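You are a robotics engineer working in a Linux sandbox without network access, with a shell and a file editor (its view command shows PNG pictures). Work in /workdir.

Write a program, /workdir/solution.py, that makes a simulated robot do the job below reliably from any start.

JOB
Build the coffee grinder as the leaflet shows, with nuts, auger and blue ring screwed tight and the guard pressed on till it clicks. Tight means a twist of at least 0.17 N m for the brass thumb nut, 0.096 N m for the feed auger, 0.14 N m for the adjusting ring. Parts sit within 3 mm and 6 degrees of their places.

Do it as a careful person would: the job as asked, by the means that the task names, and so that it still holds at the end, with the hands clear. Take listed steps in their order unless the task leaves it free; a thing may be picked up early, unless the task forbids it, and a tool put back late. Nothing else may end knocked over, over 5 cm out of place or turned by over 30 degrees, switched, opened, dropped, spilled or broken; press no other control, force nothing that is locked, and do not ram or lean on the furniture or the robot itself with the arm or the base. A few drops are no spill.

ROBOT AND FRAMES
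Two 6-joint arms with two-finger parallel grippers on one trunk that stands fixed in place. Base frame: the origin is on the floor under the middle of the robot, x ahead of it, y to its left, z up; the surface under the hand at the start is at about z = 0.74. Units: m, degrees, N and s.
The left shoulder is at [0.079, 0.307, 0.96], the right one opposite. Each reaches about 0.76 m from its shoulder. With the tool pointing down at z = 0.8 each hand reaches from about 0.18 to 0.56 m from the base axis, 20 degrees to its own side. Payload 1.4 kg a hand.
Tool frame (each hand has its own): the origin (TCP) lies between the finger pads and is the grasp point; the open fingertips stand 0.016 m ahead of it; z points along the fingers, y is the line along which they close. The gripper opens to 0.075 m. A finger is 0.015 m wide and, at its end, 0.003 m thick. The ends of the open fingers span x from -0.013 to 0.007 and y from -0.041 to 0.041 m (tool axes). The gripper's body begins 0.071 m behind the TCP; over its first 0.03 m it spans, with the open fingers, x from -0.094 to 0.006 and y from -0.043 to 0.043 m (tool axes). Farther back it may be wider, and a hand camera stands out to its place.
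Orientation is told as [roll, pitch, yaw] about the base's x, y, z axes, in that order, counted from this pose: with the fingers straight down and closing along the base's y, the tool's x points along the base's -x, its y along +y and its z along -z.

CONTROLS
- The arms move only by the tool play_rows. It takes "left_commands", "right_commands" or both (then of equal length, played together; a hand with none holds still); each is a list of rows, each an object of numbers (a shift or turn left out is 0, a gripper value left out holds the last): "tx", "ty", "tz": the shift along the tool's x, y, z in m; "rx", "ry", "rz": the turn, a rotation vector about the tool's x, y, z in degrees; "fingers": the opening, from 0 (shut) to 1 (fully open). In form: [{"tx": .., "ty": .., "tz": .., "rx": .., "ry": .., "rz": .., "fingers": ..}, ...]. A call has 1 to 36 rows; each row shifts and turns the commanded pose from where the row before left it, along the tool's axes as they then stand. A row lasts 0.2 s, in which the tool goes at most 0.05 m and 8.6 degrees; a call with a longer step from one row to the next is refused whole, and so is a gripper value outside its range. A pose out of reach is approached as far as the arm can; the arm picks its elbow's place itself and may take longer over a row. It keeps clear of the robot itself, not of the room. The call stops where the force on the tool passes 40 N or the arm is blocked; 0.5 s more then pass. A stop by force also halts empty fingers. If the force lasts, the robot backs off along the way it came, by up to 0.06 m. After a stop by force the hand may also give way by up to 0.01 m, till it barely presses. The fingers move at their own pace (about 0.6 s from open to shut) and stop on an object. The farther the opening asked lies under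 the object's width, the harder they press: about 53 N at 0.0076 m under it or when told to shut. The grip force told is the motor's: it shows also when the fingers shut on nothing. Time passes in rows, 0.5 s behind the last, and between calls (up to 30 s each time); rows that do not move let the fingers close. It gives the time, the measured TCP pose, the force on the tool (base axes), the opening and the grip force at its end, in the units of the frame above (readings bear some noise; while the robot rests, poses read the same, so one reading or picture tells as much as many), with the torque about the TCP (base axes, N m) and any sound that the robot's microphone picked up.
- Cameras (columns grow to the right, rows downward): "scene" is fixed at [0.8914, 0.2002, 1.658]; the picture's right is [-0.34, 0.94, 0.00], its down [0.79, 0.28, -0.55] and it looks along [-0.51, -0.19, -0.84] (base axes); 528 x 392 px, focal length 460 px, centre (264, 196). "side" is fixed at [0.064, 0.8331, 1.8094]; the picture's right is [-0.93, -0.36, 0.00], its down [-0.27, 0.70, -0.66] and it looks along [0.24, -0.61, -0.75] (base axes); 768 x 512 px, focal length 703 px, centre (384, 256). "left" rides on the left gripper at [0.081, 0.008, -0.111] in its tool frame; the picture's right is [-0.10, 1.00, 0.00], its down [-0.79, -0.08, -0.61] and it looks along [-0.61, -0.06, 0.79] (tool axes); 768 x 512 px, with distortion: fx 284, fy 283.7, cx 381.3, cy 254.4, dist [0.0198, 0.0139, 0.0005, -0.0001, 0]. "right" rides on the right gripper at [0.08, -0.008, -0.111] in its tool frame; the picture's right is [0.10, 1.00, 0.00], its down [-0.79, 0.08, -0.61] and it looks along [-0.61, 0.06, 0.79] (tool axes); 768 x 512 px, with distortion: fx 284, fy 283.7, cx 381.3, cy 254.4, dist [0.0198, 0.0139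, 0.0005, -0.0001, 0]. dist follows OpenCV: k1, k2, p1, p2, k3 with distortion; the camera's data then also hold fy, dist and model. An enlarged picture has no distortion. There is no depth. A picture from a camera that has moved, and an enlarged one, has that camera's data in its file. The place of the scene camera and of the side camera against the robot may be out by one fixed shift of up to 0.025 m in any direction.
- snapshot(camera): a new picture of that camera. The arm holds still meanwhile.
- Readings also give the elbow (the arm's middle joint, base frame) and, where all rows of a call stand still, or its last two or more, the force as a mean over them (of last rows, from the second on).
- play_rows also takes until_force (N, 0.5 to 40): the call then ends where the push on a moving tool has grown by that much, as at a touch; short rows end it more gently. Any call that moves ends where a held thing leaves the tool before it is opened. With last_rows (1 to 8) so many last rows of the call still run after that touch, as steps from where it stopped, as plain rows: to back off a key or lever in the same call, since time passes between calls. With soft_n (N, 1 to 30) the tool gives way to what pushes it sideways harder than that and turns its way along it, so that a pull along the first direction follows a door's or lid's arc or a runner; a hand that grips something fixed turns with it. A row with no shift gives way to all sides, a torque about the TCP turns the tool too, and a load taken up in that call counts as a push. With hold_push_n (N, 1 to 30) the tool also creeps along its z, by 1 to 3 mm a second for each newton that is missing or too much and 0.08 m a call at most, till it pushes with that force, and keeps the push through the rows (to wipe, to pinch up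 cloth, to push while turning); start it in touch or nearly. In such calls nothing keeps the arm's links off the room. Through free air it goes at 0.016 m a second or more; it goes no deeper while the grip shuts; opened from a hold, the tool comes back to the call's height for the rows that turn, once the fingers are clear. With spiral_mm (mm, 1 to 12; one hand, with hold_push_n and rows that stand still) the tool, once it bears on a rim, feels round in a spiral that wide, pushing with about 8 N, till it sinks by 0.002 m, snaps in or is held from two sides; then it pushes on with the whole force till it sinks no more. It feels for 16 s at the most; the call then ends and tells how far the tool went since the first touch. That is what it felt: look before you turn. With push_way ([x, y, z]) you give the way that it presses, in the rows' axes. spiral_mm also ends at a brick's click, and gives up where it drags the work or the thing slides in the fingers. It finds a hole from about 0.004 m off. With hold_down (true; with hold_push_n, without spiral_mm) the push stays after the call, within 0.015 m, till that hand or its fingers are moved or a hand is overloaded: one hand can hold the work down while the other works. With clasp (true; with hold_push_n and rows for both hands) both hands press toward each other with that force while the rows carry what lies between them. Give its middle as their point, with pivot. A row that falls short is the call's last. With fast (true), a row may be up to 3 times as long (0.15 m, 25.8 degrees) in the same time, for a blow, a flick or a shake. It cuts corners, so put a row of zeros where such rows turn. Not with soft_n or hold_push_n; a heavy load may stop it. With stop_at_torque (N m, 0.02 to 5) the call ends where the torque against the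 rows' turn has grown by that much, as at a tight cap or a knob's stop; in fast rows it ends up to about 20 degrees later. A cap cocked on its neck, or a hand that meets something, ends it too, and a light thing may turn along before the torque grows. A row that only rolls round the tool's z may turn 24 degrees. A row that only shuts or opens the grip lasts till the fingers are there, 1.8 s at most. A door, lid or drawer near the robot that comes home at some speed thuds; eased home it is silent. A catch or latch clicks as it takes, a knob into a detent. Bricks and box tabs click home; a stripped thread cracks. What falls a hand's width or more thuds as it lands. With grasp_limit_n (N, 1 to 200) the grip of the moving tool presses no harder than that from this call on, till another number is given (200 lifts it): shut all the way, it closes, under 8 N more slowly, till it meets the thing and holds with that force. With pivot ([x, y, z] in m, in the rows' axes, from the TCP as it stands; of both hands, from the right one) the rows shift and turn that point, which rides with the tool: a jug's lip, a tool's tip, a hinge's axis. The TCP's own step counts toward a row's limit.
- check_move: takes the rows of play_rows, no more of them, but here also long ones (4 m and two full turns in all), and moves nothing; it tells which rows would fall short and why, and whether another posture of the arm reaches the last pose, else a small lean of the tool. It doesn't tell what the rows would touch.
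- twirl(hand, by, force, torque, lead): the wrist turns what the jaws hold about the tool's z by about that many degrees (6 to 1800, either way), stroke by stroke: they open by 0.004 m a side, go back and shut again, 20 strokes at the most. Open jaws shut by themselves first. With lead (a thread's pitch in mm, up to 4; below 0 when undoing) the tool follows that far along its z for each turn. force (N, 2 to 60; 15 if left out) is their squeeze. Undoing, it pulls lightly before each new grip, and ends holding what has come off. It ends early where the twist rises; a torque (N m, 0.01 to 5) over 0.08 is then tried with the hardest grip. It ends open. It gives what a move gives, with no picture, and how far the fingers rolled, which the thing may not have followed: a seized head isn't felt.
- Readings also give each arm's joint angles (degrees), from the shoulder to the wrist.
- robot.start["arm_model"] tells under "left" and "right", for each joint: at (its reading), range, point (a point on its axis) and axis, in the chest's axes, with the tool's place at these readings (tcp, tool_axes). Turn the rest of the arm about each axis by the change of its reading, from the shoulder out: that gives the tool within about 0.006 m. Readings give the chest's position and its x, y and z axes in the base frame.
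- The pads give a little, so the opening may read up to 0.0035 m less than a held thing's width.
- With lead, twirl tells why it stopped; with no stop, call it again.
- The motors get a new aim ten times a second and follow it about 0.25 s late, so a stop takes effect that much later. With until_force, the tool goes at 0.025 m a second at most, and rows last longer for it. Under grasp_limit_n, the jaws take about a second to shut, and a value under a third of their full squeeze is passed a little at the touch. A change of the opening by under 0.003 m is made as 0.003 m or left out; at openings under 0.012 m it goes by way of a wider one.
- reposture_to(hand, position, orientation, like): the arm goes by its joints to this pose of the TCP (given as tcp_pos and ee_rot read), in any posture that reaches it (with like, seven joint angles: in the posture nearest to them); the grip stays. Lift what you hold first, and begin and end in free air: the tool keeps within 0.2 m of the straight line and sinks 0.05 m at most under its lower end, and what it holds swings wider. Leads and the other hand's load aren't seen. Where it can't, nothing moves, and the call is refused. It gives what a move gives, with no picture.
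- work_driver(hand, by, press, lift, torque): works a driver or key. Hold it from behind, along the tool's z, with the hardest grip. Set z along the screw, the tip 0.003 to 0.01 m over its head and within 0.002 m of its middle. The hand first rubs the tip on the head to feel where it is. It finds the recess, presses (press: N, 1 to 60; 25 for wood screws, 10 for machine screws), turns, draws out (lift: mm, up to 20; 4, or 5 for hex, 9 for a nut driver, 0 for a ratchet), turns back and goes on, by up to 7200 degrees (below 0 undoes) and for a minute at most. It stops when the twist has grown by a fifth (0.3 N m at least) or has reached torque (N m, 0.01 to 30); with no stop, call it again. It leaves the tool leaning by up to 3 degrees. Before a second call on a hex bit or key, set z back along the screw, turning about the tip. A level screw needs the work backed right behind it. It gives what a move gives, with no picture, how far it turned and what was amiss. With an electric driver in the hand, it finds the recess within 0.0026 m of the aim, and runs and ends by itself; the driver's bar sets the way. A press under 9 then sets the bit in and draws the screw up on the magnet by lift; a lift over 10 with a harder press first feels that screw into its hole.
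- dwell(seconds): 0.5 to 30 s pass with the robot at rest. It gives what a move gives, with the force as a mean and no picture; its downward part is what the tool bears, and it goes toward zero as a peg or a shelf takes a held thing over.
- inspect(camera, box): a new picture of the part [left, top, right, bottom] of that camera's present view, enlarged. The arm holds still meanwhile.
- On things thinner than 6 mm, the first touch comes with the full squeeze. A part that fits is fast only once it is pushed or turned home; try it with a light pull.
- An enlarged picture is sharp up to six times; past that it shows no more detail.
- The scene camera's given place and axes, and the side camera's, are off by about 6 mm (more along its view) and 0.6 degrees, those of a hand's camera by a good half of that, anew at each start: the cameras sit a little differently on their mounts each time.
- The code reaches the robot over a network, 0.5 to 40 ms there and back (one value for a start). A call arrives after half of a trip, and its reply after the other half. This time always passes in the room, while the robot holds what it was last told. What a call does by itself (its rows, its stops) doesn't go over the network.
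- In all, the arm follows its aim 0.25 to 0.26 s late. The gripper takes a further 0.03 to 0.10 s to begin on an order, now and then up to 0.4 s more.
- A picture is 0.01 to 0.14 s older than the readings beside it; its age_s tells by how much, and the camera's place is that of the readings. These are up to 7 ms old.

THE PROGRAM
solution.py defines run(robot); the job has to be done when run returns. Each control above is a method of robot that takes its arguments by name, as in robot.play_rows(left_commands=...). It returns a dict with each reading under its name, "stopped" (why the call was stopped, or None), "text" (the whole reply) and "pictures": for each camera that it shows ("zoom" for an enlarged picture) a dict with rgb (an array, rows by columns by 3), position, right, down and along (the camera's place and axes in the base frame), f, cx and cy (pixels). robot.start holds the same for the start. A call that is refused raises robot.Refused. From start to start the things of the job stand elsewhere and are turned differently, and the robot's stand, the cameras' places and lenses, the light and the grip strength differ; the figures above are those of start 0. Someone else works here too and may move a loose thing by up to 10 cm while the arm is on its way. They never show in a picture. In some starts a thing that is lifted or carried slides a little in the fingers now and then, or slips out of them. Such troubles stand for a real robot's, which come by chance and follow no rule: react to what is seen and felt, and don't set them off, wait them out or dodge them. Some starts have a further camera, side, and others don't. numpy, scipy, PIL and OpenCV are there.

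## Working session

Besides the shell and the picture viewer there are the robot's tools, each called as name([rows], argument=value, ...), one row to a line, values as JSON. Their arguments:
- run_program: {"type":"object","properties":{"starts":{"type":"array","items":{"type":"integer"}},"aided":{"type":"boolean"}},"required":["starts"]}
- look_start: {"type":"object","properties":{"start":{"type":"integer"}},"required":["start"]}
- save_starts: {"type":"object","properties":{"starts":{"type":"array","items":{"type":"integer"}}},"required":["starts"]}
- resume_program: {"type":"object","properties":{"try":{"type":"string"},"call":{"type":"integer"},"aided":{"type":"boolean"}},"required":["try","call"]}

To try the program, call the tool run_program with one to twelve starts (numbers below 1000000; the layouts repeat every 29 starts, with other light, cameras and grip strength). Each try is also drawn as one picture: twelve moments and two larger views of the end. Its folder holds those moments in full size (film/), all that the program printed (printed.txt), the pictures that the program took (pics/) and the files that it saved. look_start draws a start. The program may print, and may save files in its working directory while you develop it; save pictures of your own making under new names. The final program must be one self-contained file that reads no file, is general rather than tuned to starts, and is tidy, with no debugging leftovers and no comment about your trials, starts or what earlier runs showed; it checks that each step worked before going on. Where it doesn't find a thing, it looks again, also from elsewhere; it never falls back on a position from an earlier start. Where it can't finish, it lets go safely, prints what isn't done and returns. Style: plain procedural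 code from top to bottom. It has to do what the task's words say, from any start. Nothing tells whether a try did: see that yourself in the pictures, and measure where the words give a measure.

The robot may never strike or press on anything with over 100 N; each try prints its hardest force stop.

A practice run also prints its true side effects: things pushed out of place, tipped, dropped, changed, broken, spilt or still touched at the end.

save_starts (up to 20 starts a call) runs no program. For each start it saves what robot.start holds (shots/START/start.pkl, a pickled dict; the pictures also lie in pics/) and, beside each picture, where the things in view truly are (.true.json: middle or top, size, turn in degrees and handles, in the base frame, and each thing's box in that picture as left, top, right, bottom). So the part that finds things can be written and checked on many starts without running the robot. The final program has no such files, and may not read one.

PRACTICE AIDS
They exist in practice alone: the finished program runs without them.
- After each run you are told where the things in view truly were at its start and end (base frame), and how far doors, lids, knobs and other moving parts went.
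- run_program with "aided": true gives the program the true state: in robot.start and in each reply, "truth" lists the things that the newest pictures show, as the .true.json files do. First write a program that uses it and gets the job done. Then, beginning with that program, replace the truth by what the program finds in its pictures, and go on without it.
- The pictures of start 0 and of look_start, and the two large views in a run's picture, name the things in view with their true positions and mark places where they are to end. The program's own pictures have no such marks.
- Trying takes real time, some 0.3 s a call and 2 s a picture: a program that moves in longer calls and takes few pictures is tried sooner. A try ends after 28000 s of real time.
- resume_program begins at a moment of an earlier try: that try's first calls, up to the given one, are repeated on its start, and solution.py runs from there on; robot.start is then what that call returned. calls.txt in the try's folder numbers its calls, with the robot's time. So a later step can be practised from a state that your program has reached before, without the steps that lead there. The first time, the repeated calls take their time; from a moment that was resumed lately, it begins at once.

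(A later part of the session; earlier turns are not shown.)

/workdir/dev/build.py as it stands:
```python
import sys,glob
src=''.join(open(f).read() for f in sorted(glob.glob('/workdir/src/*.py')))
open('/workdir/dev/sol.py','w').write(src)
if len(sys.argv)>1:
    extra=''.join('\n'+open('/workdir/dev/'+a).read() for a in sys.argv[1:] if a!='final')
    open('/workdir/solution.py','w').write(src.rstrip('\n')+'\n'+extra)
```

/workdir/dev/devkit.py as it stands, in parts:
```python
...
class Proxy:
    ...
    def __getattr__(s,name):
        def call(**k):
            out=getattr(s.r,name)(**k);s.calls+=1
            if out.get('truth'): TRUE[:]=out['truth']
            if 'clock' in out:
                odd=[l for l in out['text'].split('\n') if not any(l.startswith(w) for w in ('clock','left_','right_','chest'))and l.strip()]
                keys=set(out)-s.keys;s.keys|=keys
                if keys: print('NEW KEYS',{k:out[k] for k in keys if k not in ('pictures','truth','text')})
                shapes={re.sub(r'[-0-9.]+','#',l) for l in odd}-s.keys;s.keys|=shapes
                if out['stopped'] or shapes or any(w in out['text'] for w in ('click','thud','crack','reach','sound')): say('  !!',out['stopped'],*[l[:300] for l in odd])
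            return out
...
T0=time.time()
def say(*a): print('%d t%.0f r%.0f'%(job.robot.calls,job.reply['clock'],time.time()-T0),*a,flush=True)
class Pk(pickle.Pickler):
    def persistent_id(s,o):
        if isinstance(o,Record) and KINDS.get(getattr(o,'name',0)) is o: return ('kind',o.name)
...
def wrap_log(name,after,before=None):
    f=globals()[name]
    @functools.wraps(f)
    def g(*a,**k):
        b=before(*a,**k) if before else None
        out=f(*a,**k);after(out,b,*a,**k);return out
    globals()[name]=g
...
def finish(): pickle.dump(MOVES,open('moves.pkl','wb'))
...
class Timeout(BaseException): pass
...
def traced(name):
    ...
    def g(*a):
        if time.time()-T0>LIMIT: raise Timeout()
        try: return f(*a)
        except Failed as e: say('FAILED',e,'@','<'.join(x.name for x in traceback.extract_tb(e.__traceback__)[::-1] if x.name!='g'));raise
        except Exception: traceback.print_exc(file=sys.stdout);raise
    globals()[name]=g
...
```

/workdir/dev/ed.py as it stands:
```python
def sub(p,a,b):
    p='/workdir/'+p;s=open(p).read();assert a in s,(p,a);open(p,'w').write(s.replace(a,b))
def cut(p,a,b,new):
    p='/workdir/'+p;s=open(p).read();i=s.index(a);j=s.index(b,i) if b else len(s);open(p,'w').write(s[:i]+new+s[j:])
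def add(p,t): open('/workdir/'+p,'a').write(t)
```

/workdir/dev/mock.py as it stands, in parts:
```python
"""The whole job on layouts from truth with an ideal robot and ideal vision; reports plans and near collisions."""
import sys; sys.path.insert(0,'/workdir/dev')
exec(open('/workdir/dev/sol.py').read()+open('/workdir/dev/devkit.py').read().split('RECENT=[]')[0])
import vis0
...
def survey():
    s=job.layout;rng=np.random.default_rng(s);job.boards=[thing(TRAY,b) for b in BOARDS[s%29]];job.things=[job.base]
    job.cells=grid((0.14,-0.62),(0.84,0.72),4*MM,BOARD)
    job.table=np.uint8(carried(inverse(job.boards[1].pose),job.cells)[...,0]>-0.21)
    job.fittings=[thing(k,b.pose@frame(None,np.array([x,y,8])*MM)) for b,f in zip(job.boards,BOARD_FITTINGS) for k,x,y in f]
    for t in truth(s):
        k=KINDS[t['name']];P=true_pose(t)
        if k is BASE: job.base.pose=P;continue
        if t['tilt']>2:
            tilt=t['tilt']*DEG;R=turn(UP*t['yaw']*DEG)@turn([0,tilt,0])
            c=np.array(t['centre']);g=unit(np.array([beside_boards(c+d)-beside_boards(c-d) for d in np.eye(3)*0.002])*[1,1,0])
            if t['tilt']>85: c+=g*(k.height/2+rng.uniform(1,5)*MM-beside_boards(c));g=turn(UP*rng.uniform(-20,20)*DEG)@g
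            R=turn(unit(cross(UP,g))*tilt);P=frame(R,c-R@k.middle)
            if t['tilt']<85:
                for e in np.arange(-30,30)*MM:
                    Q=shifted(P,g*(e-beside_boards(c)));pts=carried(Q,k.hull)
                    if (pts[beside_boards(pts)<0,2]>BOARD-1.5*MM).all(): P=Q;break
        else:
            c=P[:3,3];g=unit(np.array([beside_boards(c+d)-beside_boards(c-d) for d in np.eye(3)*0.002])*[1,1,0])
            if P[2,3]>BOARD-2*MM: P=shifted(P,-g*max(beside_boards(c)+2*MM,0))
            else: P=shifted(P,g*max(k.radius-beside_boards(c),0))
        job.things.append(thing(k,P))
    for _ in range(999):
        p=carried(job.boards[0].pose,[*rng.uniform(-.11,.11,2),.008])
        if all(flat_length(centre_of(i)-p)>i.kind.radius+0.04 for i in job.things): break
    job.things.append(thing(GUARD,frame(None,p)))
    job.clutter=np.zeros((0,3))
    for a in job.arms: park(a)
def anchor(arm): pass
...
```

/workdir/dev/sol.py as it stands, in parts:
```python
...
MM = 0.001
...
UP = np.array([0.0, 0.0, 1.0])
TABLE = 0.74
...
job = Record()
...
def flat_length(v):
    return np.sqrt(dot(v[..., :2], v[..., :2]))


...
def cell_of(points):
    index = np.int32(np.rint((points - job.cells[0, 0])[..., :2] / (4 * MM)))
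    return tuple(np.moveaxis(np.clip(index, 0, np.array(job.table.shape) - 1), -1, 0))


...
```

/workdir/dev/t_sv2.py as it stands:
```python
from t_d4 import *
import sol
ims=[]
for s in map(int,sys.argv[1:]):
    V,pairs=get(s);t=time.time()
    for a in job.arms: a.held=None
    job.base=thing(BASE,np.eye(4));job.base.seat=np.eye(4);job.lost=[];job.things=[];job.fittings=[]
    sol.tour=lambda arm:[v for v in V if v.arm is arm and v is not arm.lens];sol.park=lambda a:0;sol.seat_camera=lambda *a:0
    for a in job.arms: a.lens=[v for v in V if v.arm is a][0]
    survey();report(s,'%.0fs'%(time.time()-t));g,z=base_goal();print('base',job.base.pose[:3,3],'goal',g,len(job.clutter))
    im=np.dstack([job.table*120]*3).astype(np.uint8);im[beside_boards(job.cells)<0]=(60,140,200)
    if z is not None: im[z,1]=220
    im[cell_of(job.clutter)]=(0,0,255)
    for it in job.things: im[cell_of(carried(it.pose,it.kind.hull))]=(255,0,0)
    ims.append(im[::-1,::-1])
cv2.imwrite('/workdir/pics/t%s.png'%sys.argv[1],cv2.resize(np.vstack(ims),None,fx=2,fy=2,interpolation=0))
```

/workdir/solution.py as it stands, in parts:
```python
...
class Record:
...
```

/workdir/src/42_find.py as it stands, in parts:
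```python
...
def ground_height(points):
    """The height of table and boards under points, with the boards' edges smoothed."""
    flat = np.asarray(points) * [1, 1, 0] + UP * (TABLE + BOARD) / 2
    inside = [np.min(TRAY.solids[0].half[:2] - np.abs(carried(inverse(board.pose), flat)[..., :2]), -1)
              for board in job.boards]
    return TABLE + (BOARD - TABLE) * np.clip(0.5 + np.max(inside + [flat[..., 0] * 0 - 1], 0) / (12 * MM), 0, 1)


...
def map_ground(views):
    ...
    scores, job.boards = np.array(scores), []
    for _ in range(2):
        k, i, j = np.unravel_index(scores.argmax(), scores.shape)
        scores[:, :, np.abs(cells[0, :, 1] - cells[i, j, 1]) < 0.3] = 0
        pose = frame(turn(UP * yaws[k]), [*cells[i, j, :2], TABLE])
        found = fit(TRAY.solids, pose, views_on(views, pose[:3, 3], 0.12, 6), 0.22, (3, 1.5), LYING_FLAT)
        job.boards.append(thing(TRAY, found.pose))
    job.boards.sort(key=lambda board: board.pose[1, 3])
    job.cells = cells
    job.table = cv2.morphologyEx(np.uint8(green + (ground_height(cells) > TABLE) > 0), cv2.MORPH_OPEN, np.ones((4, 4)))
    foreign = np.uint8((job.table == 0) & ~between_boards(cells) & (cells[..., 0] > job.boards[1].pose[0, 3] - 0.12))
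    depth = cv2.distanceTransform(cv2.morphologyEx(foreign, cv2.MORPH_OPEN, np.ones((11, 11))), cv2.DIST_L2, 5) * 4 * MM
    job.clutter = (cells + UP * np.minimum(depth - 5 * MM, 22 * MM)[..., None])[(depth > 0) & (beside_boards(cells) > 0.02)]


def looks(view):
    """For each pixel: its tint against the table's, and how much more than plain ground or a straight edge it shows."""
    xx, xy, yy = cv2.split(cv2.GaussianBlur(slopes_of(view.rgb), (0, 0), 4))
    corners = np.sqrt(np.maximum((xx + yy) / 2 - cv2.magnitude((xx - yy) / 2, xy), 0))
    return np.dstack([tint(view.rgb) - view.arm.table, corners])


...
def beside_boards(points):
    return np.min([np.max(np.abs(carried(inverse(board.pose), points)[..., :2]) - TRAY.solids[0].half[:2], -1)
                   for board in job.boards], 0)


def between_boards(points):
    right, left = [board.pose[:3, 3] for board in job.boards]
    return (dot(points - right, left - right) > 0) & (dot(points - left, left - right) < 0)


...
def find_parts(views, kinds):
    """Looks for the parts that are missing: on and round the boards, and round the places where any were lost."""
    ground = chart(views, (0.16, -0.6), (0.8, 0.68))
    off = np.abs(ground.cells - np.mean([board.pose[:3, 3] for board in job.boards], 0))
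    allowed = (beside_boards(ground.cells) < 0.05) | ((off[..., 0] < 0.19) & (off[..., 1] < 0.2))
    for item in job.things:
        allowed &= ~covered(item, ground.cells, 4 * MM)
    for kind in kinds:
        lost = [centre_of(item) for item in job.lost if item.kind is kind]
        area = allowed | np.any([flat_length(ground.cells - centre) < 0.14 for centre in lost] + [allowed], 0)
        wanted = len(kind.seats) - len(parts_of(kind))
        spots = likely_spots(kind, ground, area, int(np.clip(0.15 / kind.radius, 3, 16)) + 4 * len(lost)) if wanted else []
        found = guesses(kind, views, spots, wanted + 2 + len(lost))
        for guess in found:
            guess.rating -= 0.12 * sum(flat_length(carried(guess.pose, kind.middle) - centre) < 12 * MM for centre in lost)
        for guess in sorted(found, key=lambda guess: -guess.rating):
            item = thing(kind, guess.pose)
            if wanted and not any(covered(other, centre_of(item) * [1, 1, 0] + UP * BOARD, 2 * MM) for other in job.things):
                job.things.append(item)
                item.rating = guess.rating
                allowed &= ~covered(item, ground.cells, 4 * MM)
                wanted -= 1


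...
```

View /workdir/pics/v.png

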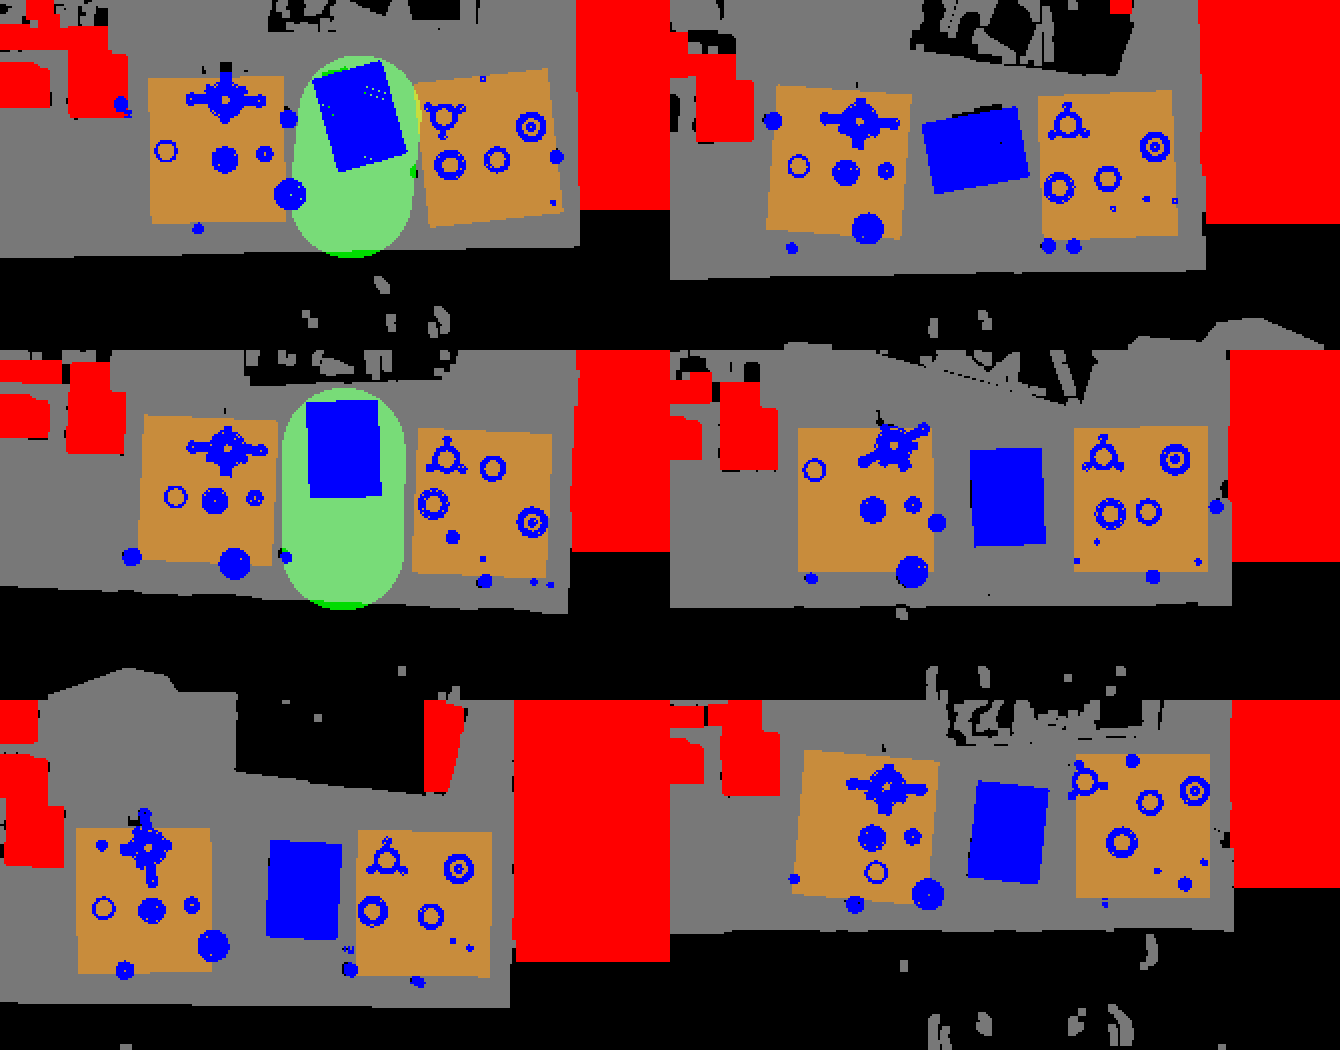

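```bash
cd /workdir/dev; cat > /tmp/e1.py <<'E'
import sys; sys.path.insert(0,'/workdir/dev')
from ed import *
cut('src/42_find.py',"    job.cells = cells\n","def looks",'''    bare = cv2.morphologyEx(np.uint8(green + (ground_height(cells) > TABLE) > 0), cv2.MORPH_OPEN, np.ones((4, 4)))
    border = max(cv2.findContours(bare, cv2.RETR_EXTERNAL, cv2.CHAIN_APPROX_SIMPLE)[0], key=cv2.contourArea)
    job.cells, job.table = cells, cv2.fillConvexPoly(0 * bare, cv2.convexHull(border), 1)
    foreign = cv2.morphologyEx(np.uint8((job.table > bare) & ~between_boards(cells)), cv2.MORPH_OPEN, np.ones((11, 11)))
    job.foreign = (foreign > 0) & (beside_boards(cells) > 0.02)
    depth = cv2.distanceTransform(foreign, cv2.DIST_L2, 5) * 4 * MM
    job.clutter = (cells + UP * np.minimum(depth - 5 * MM, 22 * MM)[..., None])[job.foreign]


''')
sub('src/42_find.py',"""        area = allowed | np.any([flat_length(ground.cells - centre) < 0.14 for centre in lost] + [allowed], 0)
""","""        area = np.any([flat_length(ground.cells - centre) < 0.14 for centre in lost] + [allowed], 0)
        area &= (job.table > job.foreign)[cell_of(ground.cells)]
""")
sub('dev/mock.py',"    job.clutter=np.zeros((0,3))\n","    job.clutter=np.zeros((0,3));job.foreign=job.table*0>0\n")
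E
python3 /tmp/e1.py; cd ..; python3 dev/build.py; cd dev; (python3 t_sv2.py 31 35 > /tmp/a.txt 2>&1 &) ; python3 t_sv2.py 45 50; sleep 5; cat /tmp/a.txt; python3 -c "
import cv2,numpy as np
cv2.imwrite('/workdir/pics/v.png',np.hstack([cv2.imread('/workdir/pics/t%d.png'%s) for s in (31,45)]))"
```

```text
45 74s 17 base:-0,-1,-0 cham(0.66):-0,-0,0 carr(0.62):1,0,-1 ring(0.79):0,1,-0 gask(0.73):0,1,-1 whee(0.53):-0,-1,0 gear(0.58):0,-1,1 burr(0.47):1,-1,-2 nut(0.44):0,2,-1!t23/90 nut(0.43):1,0,2 burr(0.53):-1,-5,2 wash(0.67):-0,-0,1 auge(0.48):-0,-1,3 spri(0.60):-1,1,0 spri(0.58):-0,1,1 spri(0.55):-1,2,0
base [0.54 0.11 0.74] goal [0.39 0.11 0.74] 1485
50 73s 17 base:-0,0,-0 cham(0.67):1,1,0 carr(0.62):-0,-0,1 ring(0.79):-0,-0,-1 gask(0.72):-0,-0,-0 whee(0.46):-0,1,-0 gear(0.64):-0,1,-1 burr(0.47):0,1,-0 nut(0.55):0,-1,-0 nut(0.47):2,-3,-3!t21/90 burr(0.60):-0,0,-0 wash(0.65):-0,0,-0 auge(0.38):2,1,-0!t4/90 spri(0.57):-0,-0,-0 spri(0.57):-0,-1,0 spri(0.49):0,-0,-1
base [0.54 0.04 0.74] goal [0.43 0.05 0.74] 1738Traceback (most recent call last):
  File "<string>", line 3, in <module>
    cv2.imwrite('/workdir/pics/v.png',np.hstack([cv2.imread('/workdir/pics/t%d.png'%s) for s in (31,45)]))
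                                      ~~~~~~~~~^^^^^^^^^^^^^^^^^^^^^^^^^^^^^^^^^^^^^^^^^^^^^^^^^^^^^^^^^^
    return _nx.concatenate(arrs, 1, dtype=dtype, casting=casting)
           ~~~~~~~~~~~~~~~^^^^^^^^^^^^^^^^^^^^^^^^^^^^^^^^^^^^^^^
ValueError: all the input array dimensions except for the concatenation axis must match exactly, but along dimension 0, the array at index 0 has size 1050 and the array at index 1 has size 700
```

View /workdir/pics/v.png

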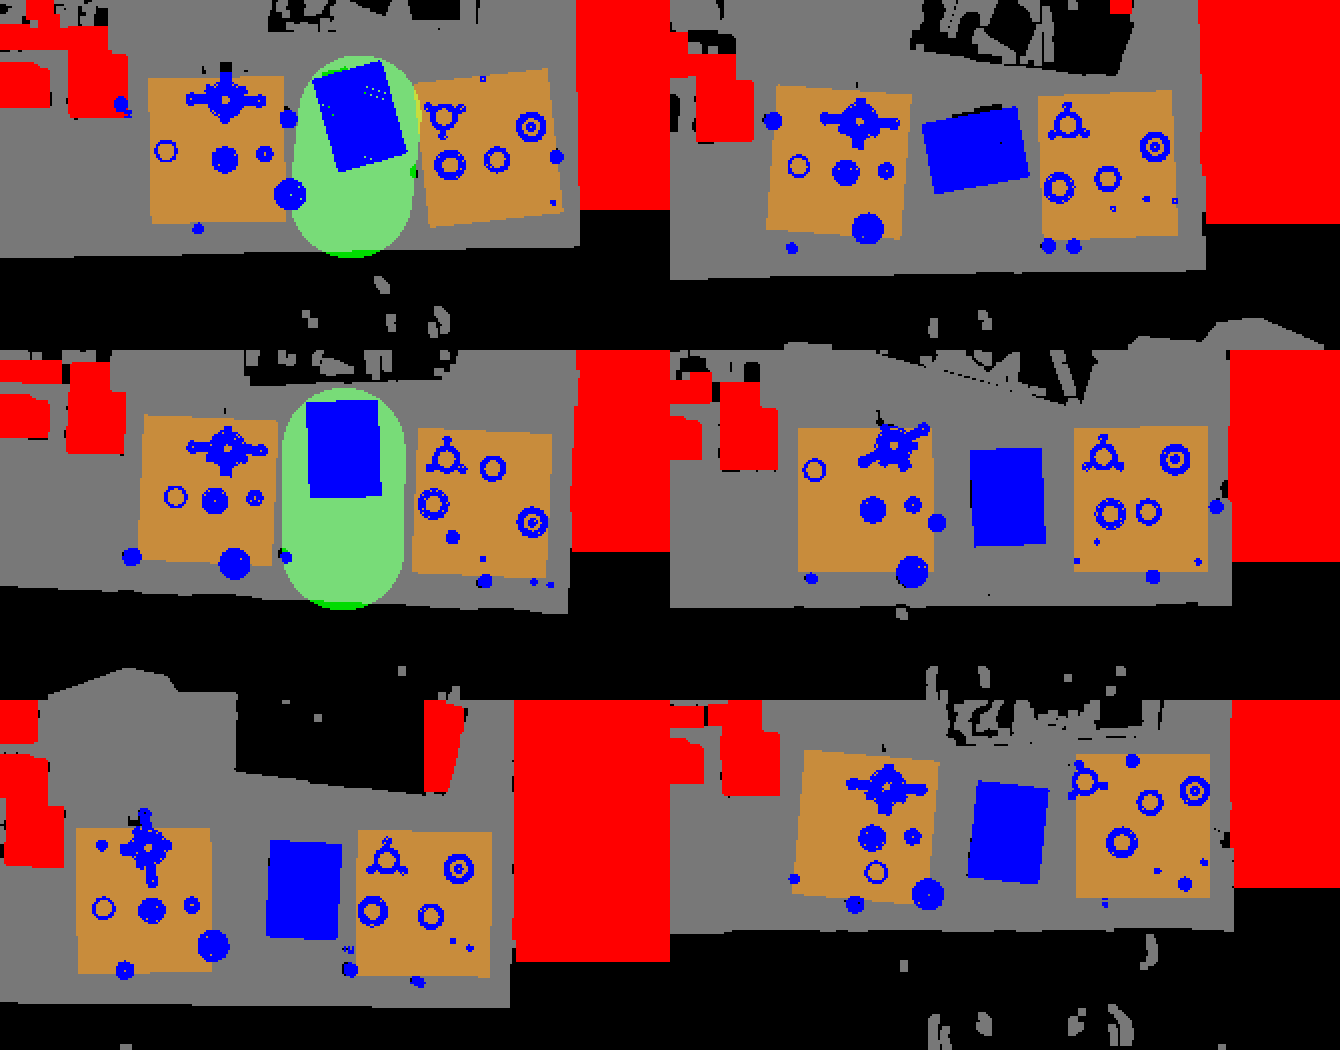

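```bash
cd /workdir/dev; cat /tmp/a.txt; cat > x6.py <<'E'
import resource
def _rays(out,b,views):
    with open('survey%d.pkl'%job.robot.calls,'wb') as f: Pk(f).dump(Record(png=[cv2.imencode('.jpg',v.rgb,[1,97,cv2.IMWRITE_JPEG_SAMPLING_FACTOR,cv2.IMWRITE_JPEG_SAMPLING_FACTOR_444])[1] for v in views],views=views,arms=job.arms))
wrap_log('matched_rays',_rays)
STRIKES=[0,0]
def counted(name):
    f=globals()[name]
    def g(*a):
        if STRIKES[0]>=MOST or STRIKES[1]>=3*MOST: raise Timeout()
        STRIKES[0]+=1;STRIKES[1]+=1;out=f(*a);STRIKES[0]=0;STRIKES[1]-=1;return out
    globals()[name]=g
for n in ('fit_part','bring_base','survey'): counted(n)
_run=run
def run(robot):
    global LIMIT,MOST
    LIMIT,MOST=5400,3
    try: _run(robot)
    except Timeout: say('GAVE UP',STRIKES)
    finally: say('cpu %.0f rss %d'%(time.process_time(),resource.getrusage(0).ru_maxrss/1024));finish()
E
python3 - <<'E'
import sys; sys.path.insert(0,'/workdir/dev')
from ed import *
sub('dev/devkit.py',"def say(*a): print(","LOGF=open('log.txt','w') if 'start' in os.getcwd() else sys.stdout\ndef say(*a):\n    if any(w in str(a[0]) for w in ('FAILED','GAVE','cpu','SEARCH')) and LOGF is not sys.stdout: print(job.robot.calls,*[str(x)[:100] for x in a[:4]])\n    print(")
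sub('dev/devkit.py',"time.time()-T0),*a,flush=True)","time.time()-T0),*a,flush=True,file=LOGF)")
sub('dev/devkit.py',"if keys: print('NEW KEYS',","if keys: say('NEW KEYS',")
sub('dev/devkit.py',"def say(*a):\n","def say(*a):\n    if not hasattr(job,'reply'): return\n")
sub('dev/devkit.py',"except Exception: traceback.print_exc(file=sys.stdout);raise","except Exception: traceback.print_exc(file=LOGF);raise")
E
cd ..; python3 dev/build.py; cd dev; NOCHECK=1 python3 mock.py 1; cd ..; python3 dev/build.py devkit.py x6.py; python3 -c "import ast;ast.parse(open('solution.py').read())"
```

```text
31 83s 17 base:-1,-2,1 cham(0.65):1,-4,-0 carr(0.57):1,0,0 ring(0.61):0,0,-0 gask(0.63):-0,1,-0 whee(0.64):0,-4,0 gear(0.47):0,-4,1 burr(0.44):0,-4,-2 nut(0.50):2,1,-1!t20/0 nut(0.41):-1,0,-2!t17/46 burr(0.67):0,-3,-0 wash(0.67):0,-4,1 auge(0.50):1,-6,4 spri(0.52):-1,1,-1 spri(0.51):0,1,1 spri(0.41):1,1,1!t11/0
base [ 0.6  -0.    0.74] goal [0.44 0.   0.74] 2104
35 72s 17 base:-1,0,0 cham(0.66):1,-0,0 carr(0.62):-1,1,1 ring(0.74):0,0,-1 gask(0.66):-0,1,-0 whee(0.60):-0,-0,-1 gear(0.67):0,-0,-2 burr(0.50):0,-1,-2 nut(0.57):0,-0,-1 nut(0.54):1,0,-1 burr(0.53):0,-1,-2 wash(0.66):-0,-0,-0 auge(0.35):-2,-1,0!t13/90 spri(0.52):-0,0,-1 spri(0.51):-0,1,-2 spri(0.50):0,0,-2
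base [0.64 0.03 0.74] goal [0.44 0.03 0.74] 1721
1 base [568.  41.] goal (array([436.,  52.]), np.float64(136.4)) stagings 3 rows 1443 cpu 49 Not done: short spring, burr carrier, ring burr, adjusting ring, hopper gasket, finger guard
   SEARCH
   SEARCH
   SEARCH
   SEARCH
   SEARCH
   SEARCH
   @locate<fetch<fit_part
Trying again: the short spring isn't found
   SEARCH
   SEARCH
   SEARCH
   SEARCH
   SEARCH
   SEARCH
   @locate<fetch<fit_part
Trying again: the short spring isn't found
   SEARCH
   SEARCH
   SEARCH
   SEARCH
   SEARCH
   SEARCH
   @locate<fetch<fit_part
Trying again: the short spring isn't found
   SEARCH
   SEARCH
   SEARCH
   SEARCH
   SEARCH
   SEARCH
   @locate<fetch<fit_part
Trying again: the short spring isn't found
   SEARCH
   SEARCH
   SEARCH
   SEARCH
   SEARCH
   SEARCH
   @locate<fetch<fit_part
Trying again: the short spring isn't found
   SEARCH
   SEARCH
   SEARCH
   SEARCH
   SEARCH
   SEARCH
   @locate<fetch<fit_part
Trying again: the short spring isn't found
   SEARCH
   SEARCH
   SEARCH
   SEARCH
   SEARCH
   SEARCH
   @locate<fetch<fit_part
Trying again: the short spring isn't found
```

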